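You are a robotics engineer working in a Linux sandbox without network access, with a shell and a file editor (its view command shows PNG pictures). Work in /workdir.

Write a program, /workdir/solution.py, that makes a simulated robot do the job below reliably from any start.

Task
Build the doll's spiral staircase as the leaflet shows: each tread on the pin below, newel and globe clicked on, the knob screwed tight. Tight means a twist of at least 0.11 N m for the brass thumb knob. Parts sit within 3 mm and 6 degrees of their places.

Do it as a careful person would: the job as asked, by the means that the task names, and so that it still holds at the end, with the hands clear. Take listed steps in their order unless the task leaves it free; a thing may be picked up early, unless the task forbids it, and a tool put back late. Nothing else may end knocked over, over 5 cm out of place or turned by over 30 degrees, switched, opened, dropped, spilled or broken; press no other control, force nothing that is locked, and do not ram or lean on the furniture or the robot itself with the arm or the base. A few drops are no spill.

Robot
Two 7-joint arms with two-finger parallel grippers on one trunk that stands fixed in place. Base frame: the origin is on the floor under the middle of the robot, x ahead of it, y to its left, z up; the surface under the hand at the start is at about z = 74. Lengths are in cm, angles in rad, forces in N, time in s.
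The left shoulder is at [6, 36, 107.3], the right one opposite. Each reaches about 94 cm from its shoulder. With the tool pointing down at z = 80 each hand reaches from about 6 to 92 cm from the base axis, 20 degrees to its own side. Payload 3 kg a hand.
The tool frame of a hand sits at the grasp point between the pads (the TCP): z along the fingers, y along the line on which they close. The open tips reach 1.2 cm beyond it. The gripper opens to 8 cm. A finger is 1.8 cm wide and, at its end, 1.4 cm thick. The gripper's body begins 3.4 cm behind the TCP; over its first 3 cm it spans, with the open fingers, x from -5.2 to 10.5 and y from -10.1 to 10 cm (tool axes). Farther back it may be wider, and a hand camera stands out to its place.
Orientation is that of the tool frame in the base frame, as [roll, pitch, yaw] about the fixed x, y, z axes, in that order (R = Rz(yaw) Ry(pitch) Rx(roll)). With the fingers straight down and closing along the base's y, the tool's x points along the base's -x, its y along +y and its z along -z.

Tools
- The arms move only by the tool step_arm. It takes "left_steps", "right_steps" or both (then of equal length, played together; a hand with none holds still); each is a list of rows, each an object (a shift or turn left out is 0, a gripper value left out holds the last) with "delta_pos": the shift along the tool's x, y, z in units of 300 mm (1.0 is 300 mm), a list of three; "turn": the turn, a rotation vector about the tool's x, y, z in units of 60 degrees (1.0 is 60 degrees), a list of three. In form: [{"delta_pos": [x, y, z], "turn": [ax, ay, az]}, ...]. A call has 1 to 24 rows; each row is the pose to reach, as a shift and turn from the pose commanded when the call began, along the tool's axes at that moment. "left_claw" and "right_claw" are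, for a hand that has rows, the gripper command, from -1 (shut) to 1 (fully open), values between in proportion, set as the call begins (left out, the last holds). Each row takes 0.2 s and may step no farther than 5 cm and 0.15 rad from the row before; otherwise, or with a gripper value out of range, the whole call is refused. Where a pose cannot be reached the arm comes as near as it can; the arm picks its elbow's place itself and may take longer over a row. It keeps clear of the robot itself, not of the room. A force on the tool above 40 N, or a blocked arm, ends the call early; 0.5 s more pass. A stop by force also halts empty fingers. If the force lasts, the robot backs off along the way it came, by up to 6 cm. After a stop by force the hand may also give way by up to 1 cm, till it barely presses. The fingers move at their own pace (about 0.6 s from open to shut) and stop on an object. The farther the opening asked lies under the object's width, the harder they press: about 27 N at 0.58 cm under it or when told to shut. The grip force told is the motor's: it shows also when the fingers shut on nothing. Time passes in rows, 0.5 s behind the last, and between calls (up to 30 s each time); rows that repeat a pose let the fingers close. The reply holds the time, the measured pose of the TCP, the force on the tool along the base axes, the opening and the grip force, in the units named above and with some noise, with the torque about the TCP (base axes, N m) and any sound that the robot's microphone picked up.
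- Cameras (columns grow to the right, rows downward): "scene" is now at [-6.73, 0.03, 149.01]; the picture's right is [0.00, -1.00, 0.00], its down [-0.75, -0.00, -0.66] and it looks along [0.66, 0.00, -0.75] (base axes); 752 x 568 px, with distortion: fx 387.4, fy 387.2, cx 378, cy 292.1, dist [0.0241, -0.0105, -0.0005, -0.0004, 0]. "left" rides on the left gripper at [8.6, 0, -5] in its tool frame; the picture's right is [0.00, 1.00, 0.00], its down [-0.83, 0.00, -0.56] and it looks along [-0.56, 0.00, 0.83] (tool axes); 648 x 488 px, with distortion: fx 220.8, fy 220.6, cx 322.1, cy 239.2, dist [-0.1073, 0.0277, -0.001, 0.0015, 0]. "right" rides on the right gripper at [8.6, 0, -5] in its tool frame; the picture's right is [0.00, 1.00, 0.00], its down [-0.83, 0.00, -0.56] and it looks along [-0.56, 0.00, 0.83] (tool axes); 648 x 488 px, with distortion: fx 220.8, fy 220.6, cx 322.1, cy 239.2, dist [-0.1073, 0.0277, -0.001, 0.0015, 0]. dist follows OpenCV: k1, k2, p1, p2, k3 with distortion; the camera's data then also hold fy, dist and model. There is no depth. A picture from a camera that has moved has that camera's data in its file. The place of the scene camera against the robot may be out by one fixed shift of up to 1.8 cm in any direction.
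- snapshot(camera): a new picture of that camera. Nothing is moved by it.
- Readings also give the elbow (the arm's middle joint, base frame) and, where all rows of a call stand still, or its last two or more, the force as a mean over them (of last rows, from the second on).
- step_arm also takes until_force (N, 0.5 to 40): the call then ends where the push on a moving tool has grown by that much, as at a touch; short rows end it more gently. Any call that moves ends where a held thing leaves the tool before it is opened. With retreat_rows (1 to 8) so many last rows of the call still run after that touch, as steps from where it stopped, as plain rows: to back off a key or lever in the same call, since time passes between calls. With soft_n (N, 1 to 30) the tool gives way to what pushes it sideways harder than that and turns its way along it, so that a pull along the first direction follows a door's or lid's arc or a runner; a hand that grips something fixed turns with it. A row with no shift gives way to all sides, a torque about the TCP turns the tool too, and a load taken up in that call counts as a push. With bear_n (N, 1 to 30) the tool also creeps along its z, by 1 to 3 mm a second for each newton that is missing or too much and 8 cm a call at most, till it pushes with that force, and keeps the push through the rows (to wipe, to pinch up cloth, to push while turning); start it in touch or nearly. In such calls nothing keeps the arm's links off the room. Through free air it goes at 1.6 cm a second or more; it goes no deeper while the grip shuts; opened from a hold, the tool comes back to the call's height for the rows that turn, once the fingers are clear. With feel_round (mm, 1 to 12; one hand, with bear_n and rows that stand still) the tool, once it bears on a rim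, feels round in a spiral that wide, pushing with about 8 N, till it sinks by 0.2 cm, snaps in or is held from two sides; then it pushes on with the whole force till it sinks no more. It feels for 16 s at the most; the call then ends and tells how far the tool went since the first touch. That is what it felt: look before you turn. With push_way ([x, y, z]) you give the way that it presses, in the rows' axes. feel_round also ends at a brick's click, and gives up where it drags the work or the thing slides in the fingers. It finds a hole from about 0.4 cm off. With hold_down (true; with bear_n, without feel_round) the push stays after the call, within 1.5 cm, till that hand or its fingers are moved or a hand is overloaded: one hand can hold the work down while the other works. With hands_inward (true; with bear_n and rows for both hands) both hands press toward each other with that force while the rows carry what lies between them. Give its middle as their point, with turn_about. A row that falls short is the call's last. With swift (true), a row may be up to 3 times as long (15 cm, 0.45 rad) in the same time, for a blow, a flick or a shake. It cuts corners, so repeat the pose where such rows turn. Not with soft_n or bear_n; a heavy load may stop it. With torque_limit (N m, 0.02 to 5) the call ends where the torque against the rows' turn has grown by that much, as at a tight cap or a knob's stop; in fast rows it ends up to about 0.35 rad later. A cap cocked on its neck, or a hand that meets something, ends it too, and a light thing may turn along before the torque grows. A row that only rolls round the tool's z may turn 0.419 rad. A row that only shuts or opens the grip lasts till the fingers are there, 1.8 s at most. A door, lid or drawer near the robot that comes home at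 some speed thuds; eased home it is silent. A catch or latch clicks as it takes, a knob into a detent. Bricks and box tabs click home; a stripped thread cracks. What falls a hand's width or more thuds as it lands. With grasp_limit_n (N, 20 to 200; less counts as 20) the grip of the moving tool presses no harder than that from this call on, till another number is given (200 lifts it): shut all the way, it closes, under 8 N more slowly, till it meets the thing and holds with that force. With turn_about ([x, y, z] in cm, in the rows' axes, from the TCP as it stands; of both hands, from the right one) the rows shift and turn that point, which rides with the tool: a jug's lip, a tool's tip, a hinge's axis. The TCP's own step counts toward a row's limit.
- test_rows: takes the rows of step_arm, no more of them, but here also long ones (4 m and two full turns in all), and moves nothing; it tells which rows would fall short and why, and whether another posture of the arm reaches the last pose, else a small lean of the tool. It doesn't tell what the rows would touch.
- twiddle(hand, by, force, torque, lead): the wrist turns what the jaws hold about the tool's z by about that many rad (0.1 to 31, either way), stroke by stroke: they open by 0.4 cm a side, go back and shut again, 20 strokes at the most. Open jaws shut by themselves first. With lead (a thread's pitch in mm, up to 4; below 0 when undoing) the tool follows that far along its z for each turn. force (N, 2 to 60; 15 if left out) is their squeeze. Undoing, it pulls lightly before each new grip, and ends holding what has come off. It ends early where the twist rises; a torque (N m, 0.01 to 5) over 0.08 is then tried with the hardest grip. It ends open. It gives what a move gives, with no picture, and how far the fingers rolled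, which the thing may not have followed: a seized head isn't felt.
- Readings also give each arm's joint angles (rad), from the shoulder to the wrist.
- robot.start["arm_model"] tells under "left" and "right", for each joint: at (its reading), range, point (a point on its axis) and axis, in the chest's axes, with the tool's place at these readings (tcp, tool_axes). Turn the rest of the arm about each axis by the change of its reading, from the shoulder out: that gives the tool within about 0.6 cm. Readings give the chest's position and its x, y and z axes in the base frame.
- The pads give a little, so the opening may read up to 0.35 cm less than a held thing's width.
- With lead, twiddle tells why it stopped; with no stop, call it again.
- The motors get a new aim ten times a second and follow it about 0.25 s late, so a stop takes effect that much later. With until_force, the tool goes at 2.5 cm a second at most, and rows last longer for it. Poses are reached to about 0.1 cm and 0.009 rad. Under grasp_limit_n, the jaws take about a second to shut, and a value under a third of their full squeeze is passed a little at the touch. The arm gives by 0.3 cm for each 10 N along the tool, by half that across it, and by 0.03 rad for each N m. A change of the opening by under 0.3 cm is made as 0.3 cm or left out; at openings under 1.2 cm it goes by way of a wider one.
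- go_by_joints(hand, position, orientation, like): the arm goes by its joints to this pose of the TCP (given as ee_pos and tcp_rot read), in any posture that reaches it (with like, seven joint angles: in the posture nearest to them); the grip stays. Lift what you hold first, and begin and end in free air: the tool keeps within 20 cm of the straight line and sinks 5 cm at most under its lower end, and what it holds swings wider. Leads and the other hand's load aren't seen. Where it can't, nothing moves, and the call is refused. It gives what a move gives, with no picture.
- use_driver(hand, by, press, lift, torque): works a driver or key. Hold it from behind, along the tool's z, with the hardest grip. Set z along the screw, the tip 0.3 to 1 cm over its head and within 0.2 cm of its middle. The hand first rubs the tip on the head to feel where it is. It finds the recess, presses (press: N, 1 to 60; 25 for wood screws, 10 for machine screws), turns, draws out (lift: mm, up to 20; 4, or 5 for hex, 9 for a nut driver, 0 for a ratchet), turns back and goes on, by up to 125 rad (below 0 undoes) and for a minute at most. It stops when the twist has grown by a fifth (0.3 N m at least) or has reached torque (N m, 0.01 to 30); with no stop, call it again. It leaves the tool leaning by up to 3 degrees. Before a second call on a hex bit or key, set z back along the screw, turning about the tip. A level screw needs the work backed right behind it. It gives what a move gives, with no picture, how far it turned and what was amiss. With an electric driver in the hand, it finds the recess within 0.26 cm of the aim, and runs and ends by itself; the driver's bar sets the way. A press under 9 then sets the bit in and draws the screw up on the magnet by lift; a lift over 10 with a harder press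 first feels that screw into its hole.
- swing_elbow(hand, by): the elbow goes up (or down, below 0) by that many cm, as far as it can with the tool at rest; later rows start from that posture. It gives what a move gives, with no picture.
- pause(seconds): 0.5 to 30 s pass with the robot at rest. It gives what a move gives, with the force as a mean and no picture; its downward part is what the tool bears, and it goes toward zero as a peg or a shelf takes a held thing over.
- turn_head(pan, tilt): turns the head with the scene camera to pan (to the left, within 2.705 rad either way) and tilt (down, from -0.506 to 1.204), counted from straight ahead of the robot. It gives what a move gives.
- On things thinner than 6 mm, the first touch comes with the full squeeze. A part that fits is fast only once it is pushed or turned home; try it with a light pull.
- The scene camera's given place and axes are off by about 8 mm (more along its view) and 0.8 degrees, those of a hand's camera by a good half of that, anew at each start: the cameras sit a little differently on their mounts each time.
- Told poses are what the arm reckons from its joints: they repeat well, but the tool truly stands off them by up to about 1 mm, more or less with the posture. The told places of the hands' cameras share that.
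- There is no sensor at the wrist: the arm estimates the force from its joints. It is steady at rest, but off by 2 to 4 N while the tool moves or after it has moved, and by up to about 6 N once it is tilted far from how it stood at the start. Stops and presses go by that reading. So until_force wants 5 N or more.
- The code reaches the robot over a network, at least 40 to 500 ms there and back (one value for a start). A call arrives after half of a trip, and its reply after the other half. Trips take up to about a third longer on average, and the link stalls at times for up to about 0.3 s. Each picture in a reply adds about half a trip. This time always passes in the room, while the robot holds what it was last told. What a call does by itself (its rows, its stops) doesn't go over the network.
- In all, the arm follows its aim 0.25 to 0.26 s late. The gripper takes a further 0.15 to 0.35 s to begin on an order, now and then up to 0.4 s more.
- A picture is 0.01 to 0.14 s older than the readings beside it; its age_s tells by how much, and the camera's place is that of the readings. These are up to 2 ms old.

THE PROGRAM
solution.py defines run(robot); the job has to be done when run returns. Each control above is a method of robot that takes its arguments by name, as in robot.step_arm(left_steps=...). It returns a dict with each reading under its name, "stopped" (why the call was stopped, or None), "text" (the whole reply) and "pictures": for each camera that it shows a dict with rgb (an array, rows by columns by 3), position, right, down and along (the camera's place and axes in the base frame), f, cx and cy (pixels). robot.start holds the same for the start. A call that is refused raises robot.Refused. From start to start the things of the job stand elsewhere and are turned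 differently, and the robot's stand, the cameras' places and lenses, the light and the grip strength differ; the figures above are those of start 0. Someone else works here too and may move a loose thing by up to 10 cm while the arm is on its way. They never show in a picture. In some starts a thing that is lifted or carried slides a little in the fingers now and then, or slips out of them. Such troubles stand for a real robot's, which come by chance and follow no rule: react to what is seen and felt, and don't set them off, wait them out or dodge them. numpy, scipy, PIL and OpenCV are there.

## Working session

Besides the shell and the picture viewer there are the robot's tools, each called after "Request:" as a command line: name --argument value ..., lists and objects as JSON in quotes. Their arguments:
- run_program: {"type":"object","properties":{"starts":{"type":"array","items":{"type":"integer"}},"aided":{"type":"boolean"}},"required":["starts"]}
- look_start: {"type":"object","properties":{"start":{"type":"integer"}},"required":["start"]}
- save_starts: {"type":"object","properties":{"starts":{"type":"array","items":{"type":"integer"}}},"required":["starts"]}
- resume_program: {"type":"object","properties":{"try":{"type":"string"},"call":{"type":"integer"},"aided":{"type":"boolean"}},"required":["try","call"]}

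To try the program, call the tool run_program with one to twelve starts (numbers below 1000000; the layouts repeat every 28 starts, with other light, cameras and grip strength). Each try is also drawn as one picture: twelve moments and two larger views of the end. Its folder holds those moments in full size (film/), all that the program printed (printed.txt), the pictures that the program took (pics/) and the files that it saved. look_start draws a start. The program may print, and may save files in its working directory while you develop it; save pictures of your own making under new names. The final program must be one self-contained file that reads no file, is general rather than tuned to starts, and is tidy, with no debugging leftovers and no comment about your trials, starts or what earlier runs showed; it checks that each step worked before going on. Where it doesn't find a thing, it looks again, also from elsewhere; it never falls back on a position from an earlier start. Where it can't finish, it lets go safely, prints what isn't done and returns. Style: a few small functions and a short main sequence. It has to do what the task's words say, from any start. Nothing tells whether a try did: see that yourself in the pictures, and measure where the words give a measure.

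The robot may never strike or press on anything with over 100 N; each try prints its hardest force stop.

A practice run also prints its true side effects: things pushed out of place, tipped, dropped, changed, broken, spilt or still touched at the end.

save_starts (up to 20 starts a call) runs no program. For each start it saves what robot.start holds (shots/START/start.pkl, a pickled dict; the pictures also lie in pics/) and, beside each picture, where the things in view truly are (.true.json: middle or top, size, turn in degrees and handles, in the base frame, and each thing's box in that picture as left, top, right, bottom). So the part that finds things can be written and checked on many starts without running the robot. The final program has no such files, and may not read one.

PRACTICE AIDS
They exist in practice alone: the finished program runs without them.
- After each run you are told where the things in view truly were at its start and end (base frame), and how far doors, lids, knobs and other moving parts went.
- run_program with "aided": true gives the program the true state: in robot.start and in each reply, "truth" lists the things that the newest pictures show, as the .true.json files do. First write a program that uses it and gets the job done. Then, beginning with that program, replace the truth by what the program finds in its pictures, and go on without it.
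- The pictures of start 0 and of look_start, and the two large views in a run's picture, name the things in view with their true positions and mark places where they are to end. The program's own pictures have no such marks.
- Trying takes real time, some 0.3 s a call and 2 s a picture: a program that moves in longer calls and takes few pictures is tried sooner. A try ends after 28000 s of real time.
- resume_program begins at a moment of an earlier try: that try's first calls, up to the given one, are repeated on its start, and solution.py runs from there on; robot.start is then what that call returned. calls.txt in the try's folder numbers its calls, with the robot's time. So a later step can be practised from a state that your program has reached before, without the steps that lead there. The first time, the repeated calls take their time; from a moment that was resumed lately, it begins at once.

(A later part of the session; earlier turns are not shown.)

```bash
cd /workdir; cat src/p7_room.py src/p7s_search.py
```

```text
# ---------------------------------------------------------------- room to move

TABLE_Z, MAT_HEIGHT = 74.0, 0.9
MAT = np.array([(-21.3, -38.8), (10.35, 38.8)])
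# Middle and half size, in the tool's frame, of the gripper's body, its camera and the wrist.
BODY = [((0, 0, -7.2), (2.0, 10.2, 3.8)), ((0, 0, -9.5), (3.2, 10.2, 1.5)), ((-4.0, 0, -6.6), (1.3, 1.6, 1.8)),
        ((6.4, 0, -6.8), (4.4, 2.0, 2.2)), ((0, 0, -20), (4.6, 4.6, 9)), ((0, -6.5, -14), (3.5, 3.2, 3))]
LINK_RADIUS = 6.0
LEAFLET_WIDTH, LEAFLET_HEIGHT, LEAFLET_LEAN = 42.0, 29.5, 30.0


class Thing:
    """A part, and where it is thought to be."""

    def __init__(self, model, at, placed=False):
        self.model, self.pose, self.placed = model, at, placed

    @property
    def cloud(self):
        return carry(self.pose, self.model.cloud)

    @property
    def middle(self):
        return carry(self.pose, self.model.middle)


def box_corners(boxes):
    signs = np.array(list(itertools.product((-1, 1), repeat=3)))
    return np.concatenate([np.array(middle) + signs * half for middle, half in boxes])


def box_gaps(tools, boxes, points):
    """For each tool pose, the least distance between boxes that ride on it and some points."""
    middles, halves = np.float32(boxes).transpose(1, 0, 2)
    gaps = []
    for at in tools:
        local = np.float32((points - at[:3, 3]) @ at[:3, :3])
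        x, y, z = local.T
        local = local[(np.abs(x - 2.7) < 11.2) & (np.abs(y) < 13.3) & (z < 4.3), None]
        outside = np.maximum(np.abs(local - middles) - halves, 0)
        gaps.append(np.sqrt(np.einsum("ijk,ijk->ij", outside, outside).min(initial=9)))
    return np.array(gaps)


def ride(tools, points):
    """Points of the tool's frame, for each of several tool poses."""
    return points @ tools[:, :3, :3].transpose(0, 2, 1) + tools[:, None, :3, 3]


class Room:
    """The robot, the base of the staircase and the parts around it."""

    def __init__(self, robot):
        self.robot = robot
        self.arms = [Arm(robot, hand) for hand in HANDS]
        self.arms[0].other, self.arms[1].other = self.arms[::-1]
        self.floor, self.leaflet, self.things, self.finished = None, None, [], []
        # Spots on the mat that are not flat.
        self.pegs = np.zeros((0, 3))
        # Scores of grasps worked out so far, and the grasps that have failed in the present step.
        self.known, self.setbacks = {}, []

    def on_floor(self, point):
        return self.floor @ shift(*point)

    def track_floor(self, views, guess=None):
        """Follows the floor, which is loose, with all that is built on it; gives the change."""
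        floor = floor_near(views, self.floor if guess is None else guess)
        change = np.eye(4) if floor is None else floor @ inverse(self.floor)
        self.floor = change @ self.floor
        for thing in self.things:
            thing.pose = change @ thing.pose if thing.placed else thing.pose
        return change

    def among(self, things):
        """The same room with other parts in it."""
        room = copy.copy(self)
        room.things = list(things)
        return room

    def level(self, points, margin=0.0):
        """The height of the table, the mat or the floor under some points, or within a margin round them."""
        flat = carry(inverse(self.floor), points)[..., :2]
        on_mat = np.all((flat > MAT[0] - margin) & (flat < MAT[1] + margin), -1)
        on_floor = np.all(np.abs(flat) < 4 * SQUARE + margin, -1)
        return self.floor[2, 3] - np.where(on_floor, 0, FLOOR_HEIGHT - MAT_HEIGHT * on_mat)

    def wall_gaps(self, points):
        """How far points are from the leaflet behind the floor, the back shelf and the side wall."""
        x, y, z = np.moveaxis(carry(inverse(self.leaflet), points), -1, 0)
        in_front = z * np.sin(np.radians(LEAFLET_LEAN)) - x * np.cos(np.radians(LEAFLET_LEAN))
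        leaflet = np.maximum.reduce([in_front - 1.2, np.abs(y) - LEAFLET_WIDTH / 2 - 2, z - LEAFLET_HEIGHT])
        x, y, _ = np.moveaxis(carry(inverse(self.floor), points), -1, 0)
        return np.minimum.reduce([leaflet, 32 - x, y + 68])

    def lacks(self, model):
        return KIT[model] - sum(thing.model is model for thing in self.things)

    def admit(self, thing):
        """Adds a part that was found, unless the kit has no more of them or its room is taken."""
        shared = [np.mean(cKDTree(other.cloud).query(thing.cloud)[0] < 0.45) for other in self.things]
        if self.lacks(thing.model) and max(shared, default=0) < 0.2:
            self.things.append(thing)

    def fixtures(self):
        """Points on the rod, the ring and the floor's rim."""
        along = np.linspace(-4, 4, 25)
        rim = np.array([point for a in along for b in (-4, 4) for point in ((a, b, 0), (b, a, 0))]) * [*SQUARE, 0]
        return carry(self.floor, np.concatenate([rim, ROD.cloud + ROD_FOOT, RING.cloud + RING_FOOT]))

    def obstacles(self, arm, skip):
        """Points on the base, the parked other hand and all parts but one."""
        clouds = [self.fixtures(), carry(self.parking(arm.other), box_corners(BODY))]
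        return np.concatenate(clouds + [thing.cloud for thing in self.things if thing is not skip])

    def threaded(self, at):
        """How far down the rod a part at some pose is; 0 if it is not on it."""
        x, y, z = (inverse(self.on_floor(ROD_FOOT)) @ at)[:3, 3]
        return max(ROD_LENGTH - z, 0) * (np.hypot(x, y) < 0.7)

    def shoulder_gaps(self, points):
        """How far points are from the foot and the shoulder of either arm."""
        distance = np.min([np.linalg.norm((points - arm.pivots[0])[..., :2], axis=-1) for arm in self.arms], 0)
        return distance - np.interp(points[..., 2] - self.arms[0].pivots[0, 2], (-20, -8, 12, 30), (10, 15, 15, 10))

    def ground_gaps(self, tools, opening):
        """The gap under the hand at tool poses; the fingertips may come much nearer than the rest."""
        tips, body = ride(tools, box_corners(finger_boxes(opening))), ride(tools, box_corners(BODY))
        return np.minimum(8 * (tips[..., 2] - self.level(tips, 0.3) - 0.05).min(1),
                          (body[..., 2] - self.level(body)).min(1))

    def margins(self, arm, tools, opening, grasped=None, with_load=True, joints=None):
        """The gap round an arm at tool poses, and its reach to spare; the fingers may be near a part to be grasped."""
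        tools, boxes = np.array(tools), BODY + finger_boxes(opening)
        points, corners = self.obstacles(arm, arm.load), ride(tools, box_corners(boxes))
        links, spare = arm.limbs(arm.postures(tools) if joints is None else joints, tools)
        tree = cKDTree(points)
        link_gaps = [self.wall_gaps(links), links[..., 2] - TABLE_Z, tree.query(links, distance_upper_bound=12)[0]]
        gaps = [box_gaps(tools, boxes, points), self.ground_gaps(tools, opening), self.wall_gaps(corners).min(1),
                self.shoulder_gaps(corners).min(1), np.min(link_gaps, (0, 2)) - LINK_RADIUS]
        if arm.load and with_load:
            load = ride(tools @ arm.held, arm.load.model.cloud)
            gaps += [self.wall_gaps(load).min(1), tree.query(load, distance_upper_bound=4)[0].min(1)]
        if grasped:
            gaps.append(3 * box_gaps(tools, boxes, grasped.cloud))
        return np.minimum.reduce(gaps), spare

    def reach(self, arm, goal):
        """Takes a hand to a goal, and tells if there was a clear way."""
        return Trip(self, arm, goal).go()

    def travel(self, arm, goal):
        if not self.reach(arm, goal):
            raise Trouble(f"no clear way for the {arm.hand} arm")

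    def parking(self, arm):
        return tool((68, self.floor[1, 3] + 46 * arm.side, TABLE_Z + 34), 180)

    def is_parked(self, arm):
        return apart(arm.pose, self.parking(arm))[0] < 1

    def park(self, arm):
        """Takes a hand out of the way, to its own side; if need be the robot finds the way itself."""
        goal = self.parking(arm)
        if not (self.is_parked(arm) or self.reach(arm, goal)):
            arm.glide(moved(arm.pose, 8 * UP), 1.0, until_force=10)
            if not arm.swing(goal, arm.postures(goal)[0]):
                raise Trouble(f"the {arm.hand} arm cannot get out of the way")


class Trip:
    """A move through free air that ends in the posture with which the goal was planned."""

    def __init__(self, room, arm, goal):
        self.room, self.arm, self.goal = room, arm, goal
        self.posture, self.ends = arm.postures(goal)[0], np.array([arm.pose, goal])
        margins = np.array(room.margins(arm, self.ends, arm.opening, joints=np.array([arm.joints, self.posture])))
        self.end_margins = np.minimum(0.7 * margins, margins - 0.1)

    def is_clear(self, tools, joints):
        """Whether the arm keeps a gap and some reach to spare; less will do near an end that is itself tight."""
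        away = np.linalg.norm(tools[:, None, :2, 3] - self.ends[:, :2, 3], axis=2)
        wanted = np.minimum((self.end_margins[:, None] + 0.15 * away).min(2), [[2.0], [0.2]])
        return np.all(np.array(self.room.margins(self.arm, tools, self.arm.opening, joints=joints)) > wanted)

    def straight(self, joints, start, end):
        """The posture at the end of a straight move, if that is clear."""
        distance, angle = apart(start, end)
        if max(distance, angle) < 0.2:
            return joints
        path = np.array(line(start, end, np.linspace(0, 1, int(distance / 2.5 + angle / 12) + 3)[1:]))
        trail = self.arm.track(joints, path)
        return trail[-1] if self.is_clear(path, trail) else None

    def suits(self, joints, wanted):
        """Whether a posture is near enough to another; with the upper arm upright, joints 1 and 3 act as one."""
        if joints is None:
            return False
        off = joints - wanted
        off[[0, 2]] = off[0] + off[2], off[0] * np.sin(wanted[1])
        return np.abs(off).max() < 0.15 + 0.1 * np.clip(self.end_margins[0, 1], 0, 2)

    def swings(self, joints, wanted):
        """Postures a short swing apart that lead to another without sagging; none if that way is not clear."""
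        arm = self.arm
        stops = np.linspace(joints, wanted, int(np.abs(wanted - joints).max() / 1.3) + 2)
        tools = arm.forward(stops)[0]
        tools[:, 2, 3] = np.maximum(tools[:, 2, 3], np.linspace(*tools[[0, -1], 2, 3], len(stops)))
        stops = np.array([arm.track(stop, [at, at])[-1] for stop, at in zip(stops, tools)])
        trail = np.concatenate([np.linspace(a, b, int(np.abs(b - a).sum() / 0.2) + 3)[1:]
                                for a, b in zip(stops, stops[1:])])
        return stops[1:] if self.is_clear(arm.forward(trail)[0], trail) else stops[:0]

    def crossings(self):
        """Poses over the hand and over the goal between which to cross, the low and direct ones first."""
        arm, goal = self.arm, self.goal
        hanging = 1 + goal[2, 3] - carry(goal @ arm.held, arm.load.model.cloud)[:, 2].min() if arm.load else 3.0
        home = arm.pivots[0] + [45, 0, 0]
        for height in np.arange(max(self.ends[:, 2, 3].min(), TABLE_Z + 10 + hanging), TABLE_Z + 50, 4):
            for pull in (0, 0.2, 0.6):
                yield [moved(end, pull * (home - end[:3, 3]) * [1, 1, 0] + max(height - end[2, 3], 0) * UP)
                       for end in (arm.pose, goal)]

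    def go(self):
        """Moves straight, or else up, across and down; across by the joints where a line would wind the arm."""
        arm, goal = self.arm, self.goal
        if self.suits(self.straight(arm.joints, arm.pose, goal), self.posture):
            arm.run(goal)
            return True
        for over_hand, over_goal in self.crossings():
            risen = self.straight(arm.joints, arm.pose, over_hand)
            poised = None if risen is None else self.straight(self.posture, goal, over_goal)
            if poised is None:
                continue
            if self.suits(self.straight(risen, over_hand, over_goal), poised):
                arm.run(over_hand, over_goal, goal)
                return True
            stops = self.swings(risen, poised)
            if len(stops):
                arm.run(over_hand)
                if all(map(arm.swing, [*arm.forward(stops)[0][:-1], over_goal], stops)):
                    arm.run(goal)
                    return True
        return False
# ---------------------------------------------------------------- finding the loose parts

CELL, LAYER, LAYERS, BORDER = 0.3, 0.5, 14, 22
SEARCHED = ((-26, 22), (-54, 54))
LEVEL = ((0.4, 0.4, 0.05), (FIXED, FIXED, 0.15))
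KIT = {LANDING: 1, TREAD: 11, TOPIARY: 1, NEWEL: 1, KNOB: 1, GLOBE: 1, COLLAR: 1}
LEANS = {TOPIARY: (0, 90), NEWEL: (0, 90), KNOB: (0, 90, 135, 40), GLOBE: (0, 90), COLLAR: (0, 90, 45)}


def rests(model):
    """The ways in which a part can rest, with its middle over the origin."""
    if model.round:
        turns = [about("y", angle) for angle in LEANS[model]]
    else:
        hull, downs = ConvexHull(model.points).equations, [-UP]
        depths = -(hull[:, :3] @ model.cloud.mean(0) + hull[:, 3])
        for normal, depth in zip(hull[:, :3], depths):
            if depth <= depths[hull[:, :3] @ normal > 0.95].min() and max(downs @ normal) < 0.95:
                downs.append(normal)
        turns = [pose(axes=turn_onto(down, -UP)) for down in downs]
    return [moved(at, -np.r_[carry(at, model.middle)[:2], carry(at, model.points)[:, 2].min()]) for at in turns]


def attitudes(model):
    """Each rest of a part, turned every way."""
    return [about("z", angle) @ rest for rest in rests(model)
            for angle in range(0, 360, 15 if not model.round else 30 if lean(rest) > 1 else 360)]


def unhidden(view):
    """A mask of the pixels that the hand itself leaves free."""
    rows, cols = view.rgb.shape[:2]
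    coarse = np.mgrid[4:cols:8, 4:rows:8].T
    clear = in_sight(view, view.eye + 30 * view.rays(coarse)).reshape(coarse.shape[:2])
    return cv2.resize(cv2.erode(np.float32(clear), None), (cols, rows))


def find_leaflet(room, views):
    """The middle of the leaflet's foot. The pictures agree on its print only where its face really is."""
    def details(view):
        light = np.log(view.rgb.mean(2) + 20)
        fine, coarse = (cv2.GaussianBlur(light, (0, 0), blur) for blur in (1.5, 5))
        return np.tanh(5 * (fine - coarse)) * unhidden(view)

    images, step, found = list(map(details, views)), 0.5, []
    for x, yaw in itertools.product(np.arange(11, 21, 0.6), range(-14, 15, 2)):
        foot = room.floor @ shift(x, 0, -FLOOR_HEIGHT) @ about("z", yaw)
        face = foot @ about("y", LEAFLET_LEAN - 90) @ shift(x=15)
        flat = np.array([plan_view(view, image, face, (14, 42), step) for view, image in zip(views, images)])
        agreed = (flat.sum(0) ** 2 - (flat ** 2).sum(0)).sum(0)
        spans = np.convolve(agreed, np.ones(int(LEAFLET_WIDTH / step) + 3), "same")
        found.append((spans.max(), foot @ shift(y=step * spans.argmax() - 42)))
    return max(found, key=lambda entry: entry[0])[1]


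def colour_volume(room, views):
    """Layers of cells over the ground, and for each colour how much each cell looks like it."""
    x, y = np.meshgrid(*(np.arange(*span, CELL) for span in SEARCHED), indexing="ij")
    ground = carry(room.floor, np.stack([x, y, 0 * x], -1))
    ground[..., 2] = room.level(ground)
    cells = np.concatenate([ground + (layer + 0.5) * LAYER * UP for layer in range(LAYERS)])
    sums, total = dict.fromkeys(COLOURS, 0.0), 1e-5
    for view in views:
        pixels = view.project(cells)
        weight = sample(unhidden(view), pixels) / np.float32(np.sum((cells - view.eye) ** 2, -1))
        total = total + weight
        sums = {colour: sums[colour] + weight * sample(likeness(view.smooth, colour), pixels) for colour in COLOURS}
    volume = {colour: (sums[colour] / total).reshape(LAYERS, *x.shape) for colour in COLOURS}
    # Beside the mat a part may also stick out at the mat's height.
    beside = ground[..., 2] < ground[..., 2].min() + 0.1
    for values in volume.values():
        values[:-2] = np.maximum(values[:-2], values[2:] * beside)
    return cells.reshape(LAYERS, *ground.shape), volume


def resemblance(volume, model, attitude):
    """For each ground cell, how much more of the part's colours show within it than around it."""
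    scores, shares = [], []
    for colour, inner in model.bulk.items():
        inner = carry(attitude, inner)
        around = (inner[:, None] + polar(0.9, np.arange(0, 360, 45))).reshape(-1, 3)
        around = thinned(around[cKDTree(inner[:, :2]).query(around[:, :2])[0] > 0.75], 0.9)
        rows, cols = np.array(volume[colour].shape[1:]) - 2 * BORDER
        means = []
        for points in (inner, around):
            layers = np.clip(points[:, 2] // LAYER, 0, LAYERS - 1).astype(int)
            corners = np.clip(np.rint(points[:, :2] / CELL).astype(int) + BORDER, 0, 2 * BORDER)
            means.append(sum(volume[colour][layer, row:row + rows, col:col + cols]
                             for layer, (row, col) in zip(layers, corners)) / len(points))
        scores.append(means[0] - means[1])
        shares.append(len(inner))
    return np.average(scores, 0, shares)


def grounded(room, model, at):
    """A pose set down on the ground and, where it overhangs a step, also tipped over that."""
    cloud = carry(at, model.cloud)
    foot = cloud[cloud[:, 2] < cloud[:, 2].min() + 0.3]
    centre, levels = foot.mean(0), room.level(foot)
    slope = np.linalg.lstsq((foot - centre)[:, :2], levels - levels.mean(), rcond=0.1)[0]
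    for tip in [np.zeros(3), np.cross([*slope, 0], UP)][:1 + (np.ptp(levels) > 0)]:
        tipped = pose(centre, turn(tip)) @ pose(-centre) @ at
        cloud = carry(tipped, model.cloud)
        yield moved(tipped, (room.level(cloud) - cloud[:, 2]).max() * UP)


def candidates(room, ground, volume, model, ways):
    """Likely spots for a part, the likeliest first, each with its score and some rough poses."""
    scores = np.float32([resemblance(volume, model, way) for way in ways])
    best = scores.max(0) * (room.wall_gaps(ground) > 0)
    leans = np.round([lean(way) for way in ways])
    while best.max() > 0.1:
        distance = np.linalg.norm(ground - ground[np.unravel_index(best.argmax(), best.shape)], axis=2)
        near = distance < 2.6
        local = scores[:, near]
        ranked = np.argsort(-local.max(1))[:len(ways) if model.round else 16]
        chosen = [k for angle in np.unique(leans) for k in ranked[leans[ranked] == angle][:4]]
        rough = [pose(ground[near][local[k].argmax()], room.floor[:3, :3]) @ ways[k] for k in chosen]
        yield best.max(), [at for guess in rough for at in grounded(room, model, guess)]
        best[distance < (2.6 if model.round else 4.5)] = 0


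def best_of(views, model, guesses, reaches):
    return max([fit(views, model, guess, (0.8, 0.3), reaches) for guess in guesses], key=lambda found: found[1])


def best_attitude(views, model, at):
    """Which way a small part lies. Its outline hardly tells, so each edge of a hole or a tip counts."""
    def evidence(weights):
        return np.sum(weights - 0.3)

    centre = model.cloud.mean(0)
    turns = [about("z", facing) @ about("y", angle) for angle in range(0, 181, 30)
             for facing in range(0, 360, 30 if angle % 180 else 360)]
    found = [fit(views, model, pose(carry(at, centre)) @ turned @ pose(-centre), (0.5, 0.3 if lean(turned) else FIXED),
                 (6, 4, 3, 2), evidence) for turned in turns]
    best, _ = max(found, key=lambda entry: entry[1] + 4 * len(views) * (lean(entry[0]) < 1))
    # The collar is alike at both ends; the globe and the knob cannot rest on their tops.
    if best[:3, 2] @ (UP + at[:3, 2]) < 0 if model is COLLAR else lean(best) > (120 if model is GLOBE else 155):
        best = best @ pose(2 * centre) @ about("x", 180)
    return aligned(at, best)


def best_fit(room, views, model, guesses):
    """The best outline fit from several rough poses; a part that stands flat is set level."""
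    middle = carry(guesses[0], model.middle[None])
    views = [view for view in views if in_sight(view, middle)[0]]
    views = sorted(views, key=lambda view: np.linalg.norm(view.eye - middle))[:7]
    at, quality = best_of(views[:4], model, guesses, WIDE[1:5])
    if model in SMALL and quality > GOOD_FIT / 2:
        at = best_attitude(views[:5], model, at)
    # The balusters can also match one place too far round.
    angles = (0,) if model.round else (-7, 0, 7)
    at, quality = best_of(views, model, [at @ about("z", angle) for angle in angles], WIDE[2:])
    flat, *overhanging = grounded(room, model, pose(at[:3, 3]) @ about("z", heading(at)))
    if lean(at) < (5 if overhanging else 20) and apart(at, flat)[0] < 0.6:
        return fit(views, model, flat, LEVEL, WIDE[2:])
    return at, quality


def find_parts(room, views):
    """Adds to the room's things the parts of the kit that it lacks, as far as the views show them."""
    cells, colours = colour_volume(room, views)
    for fallen in (False, False, True):
        known = np.concatenate([room.fixtures()] + [thing.cloud for thing in room.things])
        free = cKDTree(known).query(cells, distance_upper_bound=1.2)[0] > 1.2
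        volume = {colour: np.pad(values * free, [(0, 0)] + [(BORDER, BORDER)] * 2, "edge") for colour, values in colours.items()}
        offers = []
        for model in filter(room.lacks, KIT):
            ways = [way for way in attitudes(model) if fallen or model.round or lean(way) < 1]
            spots = candidates(room, cells[0] - LAYER / 2 * UP, volume, model, ways)
            for score, guesses in itertools.islice(spots, room.lacks(model) + 3):
                at, quality = best_fit(room, views, model, guesses)
                offers += [(quality + score / 2, Thing(model, at))] * int(quality > GOOD_FIT)
        for _, thing in sorted(offers, key=lambda offer: -offer[0]):
            room.admit(thing)


# Where the hand cameras look from, in the floor's frame and mirrored for the right hand: x, y, z, facing, tilt.
LOOKOUTS = [(-25, 38, 24, 180, 0), (-12, 38, 24, 180, 0), (-2, 32, 24, 180, 0), (-12, 19, 24, 180, 0),
            (-25, 19, 24, 180, 0), (-28, 2, 22, 180, 0), (-18, 4, 21, 170, 0), (-18, 0, 34, 180, 25),
            (-6, 18, 34, 110, 30), (-2, 21, 21, 95, 5)]
MORE_LOOKOUTS = [(-30, 48, 22, 170, 10), (-16, 50, 22, 170, 10), (-3, 46, 22, 170, 0), (2, 36, 22, 110, 15),
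                 (-14, 30, 22, 150, 25), (-22, 26, 20, 120, 25), (-24, 8, 19, 180, 20), (-8, 10, 34, 180, 15)]


def survey(room, lookouts):
    """Pictures from those lookouts that each hand can reach."""
    views = []
    for arm in room.arms:
        room.park(arm.other)
        arm.grip(8)
        for x, y, z, facing, tilt in lookouts:
            goal = room.floor @ tool((x, arm.side * y, z), arm.side * facing, tilt) @ shift(*-CAMERA)
            if np.min(room.margins(arm, [goal], 8)) > 2.5 and room.reach(arm, goal):
                views.append(arm.view())
    return views


def take_stock(room, views, place=None):
    """Finds all the loose parts anew; one may be on its way into a place."""
    for more in ([], MORE_LOOKOUTS):
        views = views + survey(room, more) if more else views
        room.things = [thing for thing in room.things if thing.placed]
        if place:
            at, quality = best_fit(room, views, place.model, place.on_the_way())
            if quality > GOOD_FIT + 0.05 and np.linalg.norm((at - place.pose)[:2, 3]) < 0.6:
                room.admit(Thing(place.model, at))
        find_parts(room, views)
        if not any(map(room.lacks, KIT)):
            break


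def look_again(room, place):
    """Finds the floor and the loose parts anew."""
    views = survey(room, LOOKOUTS)
    if floor_near(views, room.floor) is None:
        room.track_floor(views, max((spot_floor(view, TABLE_Z) for view in views), key=lambda found: found[0])[1])
    room.track_floor(views)
    take_stock(room, views, place)


def find_floor(room):
    """Draws the hands back and finds the floor roughly, turning the head if need be."""
    for arm in room.arms:
        raised = moved(arm.pose, max(TABLE_Z + 34 - arm.pose[2, 3], 0) * UP)
        arm.run(raised, tool((52, 42 * arm.side, TABLE_Z + 34), 180))
    for pan in (0.0, 0.5, -0.5):
        room.robot.turn_head(pan=pan, tilt=0.85)
        score, floor = spot_floor(View(room.robot.snapshot(camera="scene")["pictures"]["scene"]), TABLE_Z)
        if score > 0.3:
            return floor
    raise Trouble("the chequered floor is not in sight")


def get_bearings(room):
    """Finds the floor, calibrates the hand cameras on it, and finds the leaflet and the parts."""
    room.floor = find_floor(room)
    # Until it is measured, the leaflet is taken to stand right behind the floor.
    room.leaflet = room.on_floor((11, 0, -FLOOR_HEIGHT))
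    views = survey(room, LOOKOUTS)
    try:
        room.floor, mounts = calibrate(views, TABLE_Z)
    except Trouble:
        views += survey(room, MORE_LOOKOUTS)
        room.floor, mounts = calibrate(views, TABLE_Z)
    for arm in room.arms:
        own = [view for view in views if view.hand == arm.hand]
        arm.mount, arm.cast = mounts[arm.hand], colour_cast(own, room.floor)
        for view in own:
            view.balance(arm.cast)
    room.leaflet = find_leaflet(room, views)
    take_stock(room, views)
    # The newel comes standing on a peg.
    room.pegs = np.reshape([thing.pose[:3, 3] for thing in room.things if thing.model is NEWEL], (-1, 3))
```

```bash
cd /workdir; cat src/p9_hands.py; cat dev/t9.py
```

```text
# ---------------------------------------------------------------- handling a part

# What to try where a part catches: shifts at the tip of its guide, turns at the pin of the tread below.
SHIFTS = [np.eye(4)] * 2 + [pose(at) for radius in (0.1, 0.2) for at in polar(radius, np.arange(0, 360, 90))]
TURNS = (0, 0, -1.5, 1.5, -3, 3)
TIGHT, LEAD = 0.16, 0.1


def refit(views, thing):
    """Updates the pose of a part at rest, which the last view must still show."""
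    model = thing.model
    tilt = 0.2 if lean(thing.pose) > 1 else FIXED if model.round else 0.04
    spin = tilt if model.round else max(tilt, 0.15)
    at, _ = fit(views, model, thing.pose, ((0.4, 0.4, 0.1), (tilt, tilt, spin)))
    if fit(views[-1:], model, at, (0.05, 0.01), (2,))[1] < GOOD_FIT - 0.05:
        raise Trouble(f"the {model.name} is not where it should be")
    thing.pose = at


def slips(arm):
    """Ways in which the held part may have moved between the pads: a rough change, its slack, and a handicap."""
    def turned(axis, angle):
        return inverse(arm.held) @ about(axis, angle) @ arm.held

    model, swings = arm.load.model, (0, -6, 6, -14, 14, -24, 24, -36, 36, -50, 50)
    if not model.round:
        turns = [turned(axis, angle) for axis in "xz" for angle in (-6, 6)] + [turned("y", angle) for angle in swings]
        return [(np.eye(4), (0.45, 0.005), 0)] + [(at, (0.45, 0.15), 0) for at in turns]
    # One camera hardly tells how far off a round part is, so only a change that shows clearly counts.
    rock = (FIXED if model in SMALL else 0.03, FIXED, FIXED)
    slid = [(shift(z=z), ((0.01, 0.1, 0.4), rock), 0.07 + 0.1 * abs(z)) for z in (-0.8, -0.4, 0, 0.4, 0.8)]
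    tipped = [(turned("y", angle), (0.25, (0.03, 0.15, FIXED)), 0.17 + min(abs(angle), 24) / 200)
              for angle in swings if model not in SMALL]
    return [(np.eye(4), ((0.01, 0.1, 0.02), rock), 0)] + slid + tipped


def measure_hold(arm, views=None):
    """Updates the pose of the held part in the tool's frame, and tells if the pictures show it."""
    views, found = [view.from_tool(arm.held) for view in views or [arm.view()]], []
    for guess, slack, handicap in slips(arm):
        change, quality = fit(views, arm.load.model, guess, slack, WIDE)
        found.append((quality - handicap - min(0.005 * apart(change, np.eye(4))[1], 0.12), change, quality))
    _, change, quality = max(found, key=lambda entry: entry[0])
    if quality > 0.2:
        arm.held = arm.held @ change
    return quality > 0.2


def side_look(room, arm, thing, facings):
    """A picture of a part from as near to one of some directions as the hand can get."""
    for height, angle, facing in itertools.product((6, 9), (0, -25, 25, -45, 45), facings):
        goal = tool(thing.middle + height * UP, facing + angle)
        if np.min(room.margins(arm, [goal], arm.opening)) > 1 and room.reach(arm, goal):
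            return [arm.view()]
    return []


def take(room, plan):
    """Picks a part up, after looks at it from above and from close by, unless these show it to lie otherwise."""
    arm, thing, grasp, start = plan.arm, plan.thing, plan.grasp, plan.start
    room.park(arm.other)
    arm.wide = grasp.opening
    arm.grip(arm.wide)
    sides = [[90], [180], [270]] if thing.model is GLOBE else [[90, 270]] if thing.model.round else []
    views = [view for side in sides for view in side_look(room, arm, thing, heading(start @ grasp.pose) + np.array(side))]
    for height in (LOOK_HEIGHT, 3.0):
        room.travel(arm, backed(start @ grasp.pose, height))
        views.append(arm.view())
        if thing.model in SMALL and len(views) > 1 and not room.threaded(thing.pose):
            thing.pose, _ = best_fit(room, views, thing.model, [thing.pose])
        refit(views, thing)
        start = aligned(plan.start, thing.pose) if thing.model.round else thing.pose
        if apart(start, plan.start)[1] > 15:
            return False
    if arm.glide(start @ grasp.pose, 0.6, until_force=9)["stopped"]:
        raise Trouble(f"the fingers met something on the way to the {thing.model.name}")
    held = inverse(arm.pose) @ start
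    arm.grip(0)
    if not max(grasp.width - 0.6, EMPTY) < arm.opening < grasp.width + 0.4:
        raise Trouble(f"the fingers missed the {thing.model.name}")
    arm.load, arm.held = thing, held
    lift(room, arm)
    return True


def lift(room, arm):
    """Raises the held part off whatever it stands or is threaded on."""
    height = max(3.0, room.threaded(arm.pose @ arm.held) + 1.5)
    if arm.glide(moved(arm.pose, height * UP), 0.8, until_force=15)["stopped"]:
        raise Trouble(f"the {arm.load.model.name} does not come up freely")


def let_go(arm):
    """Opens the fingers, draws them back and finds where the part has come to rest."""
    thing, start, views = arm.load, arm.pose, []
    thing.pose, arm.load = start @ arm.held, None
    arm.grip(arm.wide)
    for height in (3.0, LOOK_HEIGHT):
        arm.glide(backed(start, height), 1.0)
        views.append(arm.view())
    return views


def look_at_guide(room, arm, place, target):
    """Measures the hold and the guide in the same pictures, from either side; gives the target corrected."""
    views = []
    for side in (-1, 1):
        offsets = ([polar(3, side * angle, place.rise + 0.8) for angle in (90, 45, 135)] if place.model.round else
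                   [polar(3.7, 22 + side * angle, place.rise - 1.5) for angle in (54, 90, 120)])
        stands = [arm.to_hold(target @ pose(offset)) for offset in offsets]
        gaps, spare = room.margins(arm, stands, arm.opening)
        if any(room.reach(arm, stand) for stand in itertools.compress(stands, (gaps > 0.5) & (spare > 0.5))):
            views.append(arm.view())
    if not views:
        room.travel(arm, arm.to_hold(target, place.rise + 3))
        views.append(arm.view())
    if not measure_hold(arm, views):
        raise Trouble(f"the {place.model.name} does not show in the fingers")
    target, guide = room.track_floor(views) @ target, room.floor @ place.guide.pose
    slack = ((0.3, 0.3, 0.05) if len(views) > 1 else 0.05, FIXED)
    at, quality = fit(views, place.guide.model, guide, slack)
    return moved(target, (at - guide)[:3, 3] * [1, 1, 0] * (quality > GOOD_FIT))


def lower(arm, target, top, bottom, nudges):
    """Lowers the held part from one height over its target to another; where it catches, tries beside that."""
    for nudge in nudges:
        if not arm.glide(arm.to_hold(target @ nudge, top), 0.6, until_force=8)["stopped"]:
            arm.glide(arm.to_hold(target @ nudge, bottom - 0.15), 0.25, until_force=6)
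        measure_hold(arm)
        if arm.height_over(target) < bottom + min(0.33, (top - bottom) / 4):
            return
        arm.glide(moved(arm.pose, 1.2 * UP), 0.6)
        measure_hold(arm)
    raise Trouble(f"the {arm.load.model.name} does not go down into its place")


def pin_bearing(room, place):
    """How far round from a tread's seat the pin below stands, since each tread tips a little in its play."""
    stairs = [thing.pose for thing in room.things if thing.placed and thing.model is TREAD]
    if not stairs:
        return 0.0
    x, y, _ = (inverse(place.pose) @ max(stairs, key=lambda at: at[2, 3]))[:3, :3] @ (BOSS + RISE * UP)
    return np.clip(np.degrees(np.arctan2(y, x)), -3, 3)


def press(arm, force, rows=2, **options):
    """Bears straight down with the held part."""
    return arm.follow([arm.pose] * rows, bear_n=force, push_way=(-arm.pose[2, :3]).tolist(), **options)


def feel_in(arm, target, rise):
    """Lowers a small held part onto the rod, which stands `rise` high; where it rests on the tip, feels round."""
    def is_down(height):
        offset = (arm.pose @ arm.held - target)[:3, 3]
        return np.hypot(*offset[:2]) < 0.4 and offset[2] < height

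    for _ in range(3):
        if not arm.glide(arm.to_hold(target, rise + 0.5), 0.6, until_force=8)["stopped"]:
            arm.glide(arm.to_hold(target, -0.15), 0.25, until_force=6)
        measure_hold(arm)
        if is_down(min(rise - 0.35, 0.35)):
            return
        sank = "sank" in (press(arm, 8, feel_round=4)["stopped"] or "")
        measure_hold(arm)
        if sank and is_down(min(rise + 0.1, 0.45)):
            return
        arm.glide(moved(arm.pose, 1.2 * UP), 0.6)
        measure_hold(arm)
    raise Trouble(f"the {arm.load.model.name} does not find its way on")


def click(arm):
    """Pushes the held part straight down, and tells if it has snapped on."""
    for force in (15, 26, 30):
        if "snap" not in arm.heard:
            press(arm, force, 8)
    return "snap" in arm.heard


def start_thread(arm, target, rise):
    """Sets the held knob on the rod and turns it until a light pull no longer lifts it."""
    for attempt in range(3):
        feel_in(arm, target @ about("z", 50 * attempt), rise)
        knob = arm.pose @ arm.held
        arm.follow([arm.to_hold(knob @ about("z", -angle)) for angle in range(8, 65 + 50 * attempt, 8)])
        if arm.glide(moved(arm.pose, 0.7 * UP), 0.15, until_force=7)["stopped"]:
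            return
    raise Trouble("the knob does not take to its thread")


def thread_on(room, arm, place, target):
    """Slides a held tread down the rod and onto the pin of the one below."""
    lower(arm, target, place.rise + 0.5, place.rise - 1.7, SHIFTS)
    bearing = pin_bearing(room, place)
    lower(arm, target, 1.3, 0, [about("z", bearing + angle) for angle in TURNS])
    arm.glide(arm.to_hold(target), 0.25, until_force=6)


def put(room, plan):
    """Brings the held part down its guide into its place, makes it fast if it is of that kind, and lets go."""
    arm, thing, place, model = plan.arm, plan.thing, plan.place, plan.thing.model
    target, top = look_at_guide(room, arm, place, plan.target), place.rise + 0.5
    way = [arm.to_hold(target, height) for height in np.linspace(0, top, 8)]
    if np.min(room.margins(arm, way, arm.wide, with_load=False)) < 0.1:
        raise Trouble(f"the {model.name} sits too far askew in the fingers")
    room.travel(arm, arm.to_hold(target, top + 0.7))
    arm.heard = ""
    if model is KNOB:
        start_thread(arm, target, place.rise)
    elif model is COLLAR:
        feel_in(arm, target, place.rise)
    elif model.round:
        lower(arm, target, top, 0, SHIFTS)
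    else:
        thread_on(room, arm, place, target)
    # A part that is held from the side is only set on its pin; it is taken again from above for the click.
    thing.placed = model is KNOB or model in CLICKING and lean(arm.pose) > 140 and click(arm)
    views = let_go(arm)
    if not thing.placed:
        thing.pose = moved(target, max((thing.pose - target)[2, 3], 0) * UP)
        refit(views, thing)
    if not place.is_filled():
        raise Trouble(f"the {model.name} does not sit right yet")


def set_down(room, arm, *wanted):
    """Puts the held part on the mat: where it is wanted, else upright on a free spot, else as it hangs."""
    model = arm.load.model
    upright = (at @ spin for at in mat_poses(room, model, 12) for spin in SPINS[::4 if model.round else 36])
    hanging = (next(grounded(room, model, tool(spot, facing) @ arm.held))
               for spot in open_spots(room, model, 12) for facing in range(0, 360, 45))
    for target in itertools.chain(wanted, upright, hanging):
        roomy = np.min(room.margins(arm, [arm.to_hold(target, 0.5)], arm.wide, with_load=False)) > 0.2
        if roomy and room.reach(arm, arm.to_hold(target, 2.0)):
            measure_hold(arm)
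            arm.glide(arm.to_hold(target, -0.3), 0.25, until_force=6)
            thing, views = arm.load, let_go(arm)
            thing.pose = target
            return refit(views, thing)
    raise Trouble(f"no room to set the {model.name} down")


def screw_tight(room):
    """Turns the knob down its thread until the twist has risen to the tight mark."""
    knob, grasp = next(thing for thing in room.things if thing.model is KNOB), GRASPS[KNOB][0]
    over = pose(knob.pose[:3, 3] + 2 * UP) @ about("z", 180) @ grasp.pose
    arm = max(room.arms, key=lambda arm: min(room.margins(arm, [over], grasp.opening)[1][0], 4) - room.is_parked(arm))
    room.park(arm.other)
    arm.wide = grasp.opening
    arm.grip(arm.wide)
    # The wrist starts from the middle of its range.
    room.travel(arm, over @ about("z", arm.side * np.degrees(arm.postures(over)[0, 6] - arm.limits[6].mean())))
    for _ in range(6):
        at = pose(knob.pose[:3, 3]) @ about("z", heading(arm.pose)) @ grasp.pose
        if arm.glide(at, 0.6, until_force=9)["stopped"]:
            raise Trouble("the fingers met something on the way to the knob")
        reply = arm.call("twiddle", hand=arm.hand, by=13, torque=TIGHT, lead=10 * LEAD)
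        knob.pose = moved(knob.pose, -LEAD * float(reply.get("fingers rolled", 0)) / (2 * np.pi) * UP)
        if reply["stopped"]:
            break
    arm.grip(arm.wide)
    arm.glide(moved(arm.pose, 3 * UP), 1.0)
    if "torque asked" not in (reply["stopped"] or "") or room.threaded(knob.pose) < 0.5:
        raise Trouble("the knob is not screwed down tight")


# ---------------------------------------------------------------- the job

def places(room):
    """The leaflet's steps, in its order."""
    def place(model, seat, guide, tilt=90):
        grasps = [grasp for grasp in GRASPS[model] if grasp.kind in ("rail", "waist") and abs(grasp.tilt) <= tilt]
        return Place(room, model, seat, guide, grasps)

    def on_rod(model, height, angle=0, tilt=90):
        tip = Thing(rod_tip(np.clip(ROD_LENGTH - height, 1, 6)), rod @ shift(z=ROD_LENGTH))
        return place(model, rod @ shift(z=height) @ about("z", angle), tip, tilt)

    ring, pin, rod = (pose(foot) for foot in (RING_FOOT, NEWEL_FOOT, ROD_FOOT))
    yield place(TOPIARY, ring, Thing(RING, ring), tilt=75)
    yield place(NEWEL, pin, Thing(PIN, pin), tilt=30)
    yield place(GLOBE, pin @ shift(z=6.3), Thing(NEWEL, pin))
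    for step, model in enumerate([TREAD] * 11 + [LANDING]):
        yield on_rod(model, RISE * step, 180 + STEP_TURN * step)
    yield on_rod(COLLAR, 12 * RISE)
    yield on_rod(KNOB, ROD_LENGTH - 0.25, tilt=0)


def free_hand(room, arm):
    """Gets a hand empty and clear, setting down what it still holds."""
    with contextlib.suppress(Trouble):
        arm.follow([arm.pose])
        if arm.load:
            lift(room, arm)
            set_down(room, arm)
    if arm.load:
        arm.glide(moved(arm.pose, (TABLE_Z - arm.pose[2, 3]) * UP), 0.5, until_force=6)
        let_go(arm)
    if room.margins(arm, [arm.pose], arm.opening)[0][0] < 1:
        arm.grip(max(arm.opening, arm.wide))
        arm.glide(backed(arm.pose, 5), 1.0)


def fill(room, place):
    """Does one step of the leaflet, starting afresh from a look round whenever something goes wrong."""
    in_doubt, room.setbacks = False, []
    for _ in range(20):
        plan = None
        try:
            if in_doubt:
                for arm in room.arms:
                    free_hand(room, arm)
                look_again(room, place)
                in_doubt = False
            if place.is_filled():
                return
            plan = choose(room, place)
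            if not take(room, plan):
                continue
            if plan.place is place:
                return put(room, plan)
            set_down(room, plan.arm, plan.target)
        except Trouble as trouble:
            print(f"{trouble}; looking again")
            in_doubt = True
            room.setbacks.append(plan and (plan.arm, plan.grasp))
            if len(room.setbacks) > 6:
                break
    raise Trouble(f"the {place.model.name} could not be put in its place")


def tighten(room):
    for _ in range(3):
        try:
            return screw_tight(room)
        except Trouble as trouble:
            print(f"{trouble}; trying again")
            for arm in room.arms:
                free_hand(room, arm)
    raise Trouble("the knob could not be screwed tight")


def run(robot):
    room = Room(robot)
    try:
        get_bearings(room)
        steps = list(places(room))
        room.finished = [Thing(place.model, place.pose) for place in steps]
        for place in steps:
            fill(room, place)
        tighten(room)
        print("The staircase stands and its knob is tight.")
    except Trouble as trouble:
        missing = {model.name: count - sum(thing.placed and thing.model is model for thing in room.things)
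                   for model, count in KIT.items()}
        print(f"Not done: {trouble}. The knob is not tight; not in place:", {k: n for k, n in missing.items() if n})
    for arm in room.arms if room.floor is not None else ():
        with contextlib.suppress(Trouble):
            free_hand(room, arm)
            room.park(arm)
import sys;sys.path.insert(0,'/workdir/dev')
from data import *
class R: pass
FLOORS=[(65.4,2),(60.4,2),(65.4,2),(55.4,7),(70.4,-8),(70.4,-3),(65.4,-13),(75.4,2),(60.4,-3),(55.4,-8),(60.4,2),(70.4,-8),(75.4,-8),(75.4,-3),(75.4,-3),(65.4,2),(65.4,-8),(75.4,-8),(70.4,-8),(65.4,2),(75.4,-13),(75.4,-8),(70.4,7),(55.4,2),(75.4,-3),(70.4,-8),(65.4,2),(55.4,7)]
def mkroom(s):
    r=R();r.start=pickle.load(open(f'/workdir/shots/{s}/start.pkl','rb'));room=Room(r)
    T={}
    for f in glob.glob(f'/workdir/shots/{s}/pics/*.true.json'):
        for t in json.load(open(f))['things']: T[(t['name'],tuple(t['centre']))]=t
    T=[t for t in T.values() if t['name'] in MODELS]
    room.floor=shift(*FLOORS[s%28],76.3)
    room.leaflet=pickle.load(open('/workdir/dev/leaf.pkl','rb')).get(s%28,room.on_floor((14,0,-2.3)))
    room.things=[Thing(MODELS[t['name']],true_pose(t)) for t in T]
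    for t in room.things:
        if t.model.round: t.pose[:3,:3]=np.eye(3)
    for t in room.things: t.pose[2,3]=room.level(t.cloud[t.model.cloud[:,2]<.1]).max()
    for a in room.arms:a.pose=room.parking(a)
    room.pegs=np.reshape([t.pose[:3,3] for t in room.things if t.model is NEWEL],(-1,3))
    return room
def show(p): return f'{p.score:.1f}{p.arm.hand[0]}{p.grasp.tilt}'+dict(hub='h',railing='R',board='B',top='T').get(p.grasp.kind,'') if p else 'NONE'
def do(room,place,name):
    if not place.loose(): room.things.append(Thing(place.model,place.pose,True));return ''
    o=name+':'
    for _ in range(6):
        try: p=choose(room,place)
        except Trouble:
            t=place.loose()[0];t.pose=place.pose;t.placed=True;return o+'NONE'
        p.thing.pose=p.target
        if p.place is place: p.thing.placed=True;return o+show(p)
        o+='('+p.thing.model.name[:3]+show(p)+')'
    return o+'LOOP'
if __name__=='__main__':
  for s in map(int,sys.argv[1:]):
    room=mkroom(s);t0=time.time();out=[];room.finished=[Thing(p.model,p.pose) for p in places(room)]
    for n,place in zip('top new glo 0 1 2 3 4 5 6 7 8 9 10 11 col knob'.split(),places(room)): out.append(do(room,place,n))
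    print(s,room.floor[:2,3],' '.join(out),round(time.time()-t0),flush=True)
```

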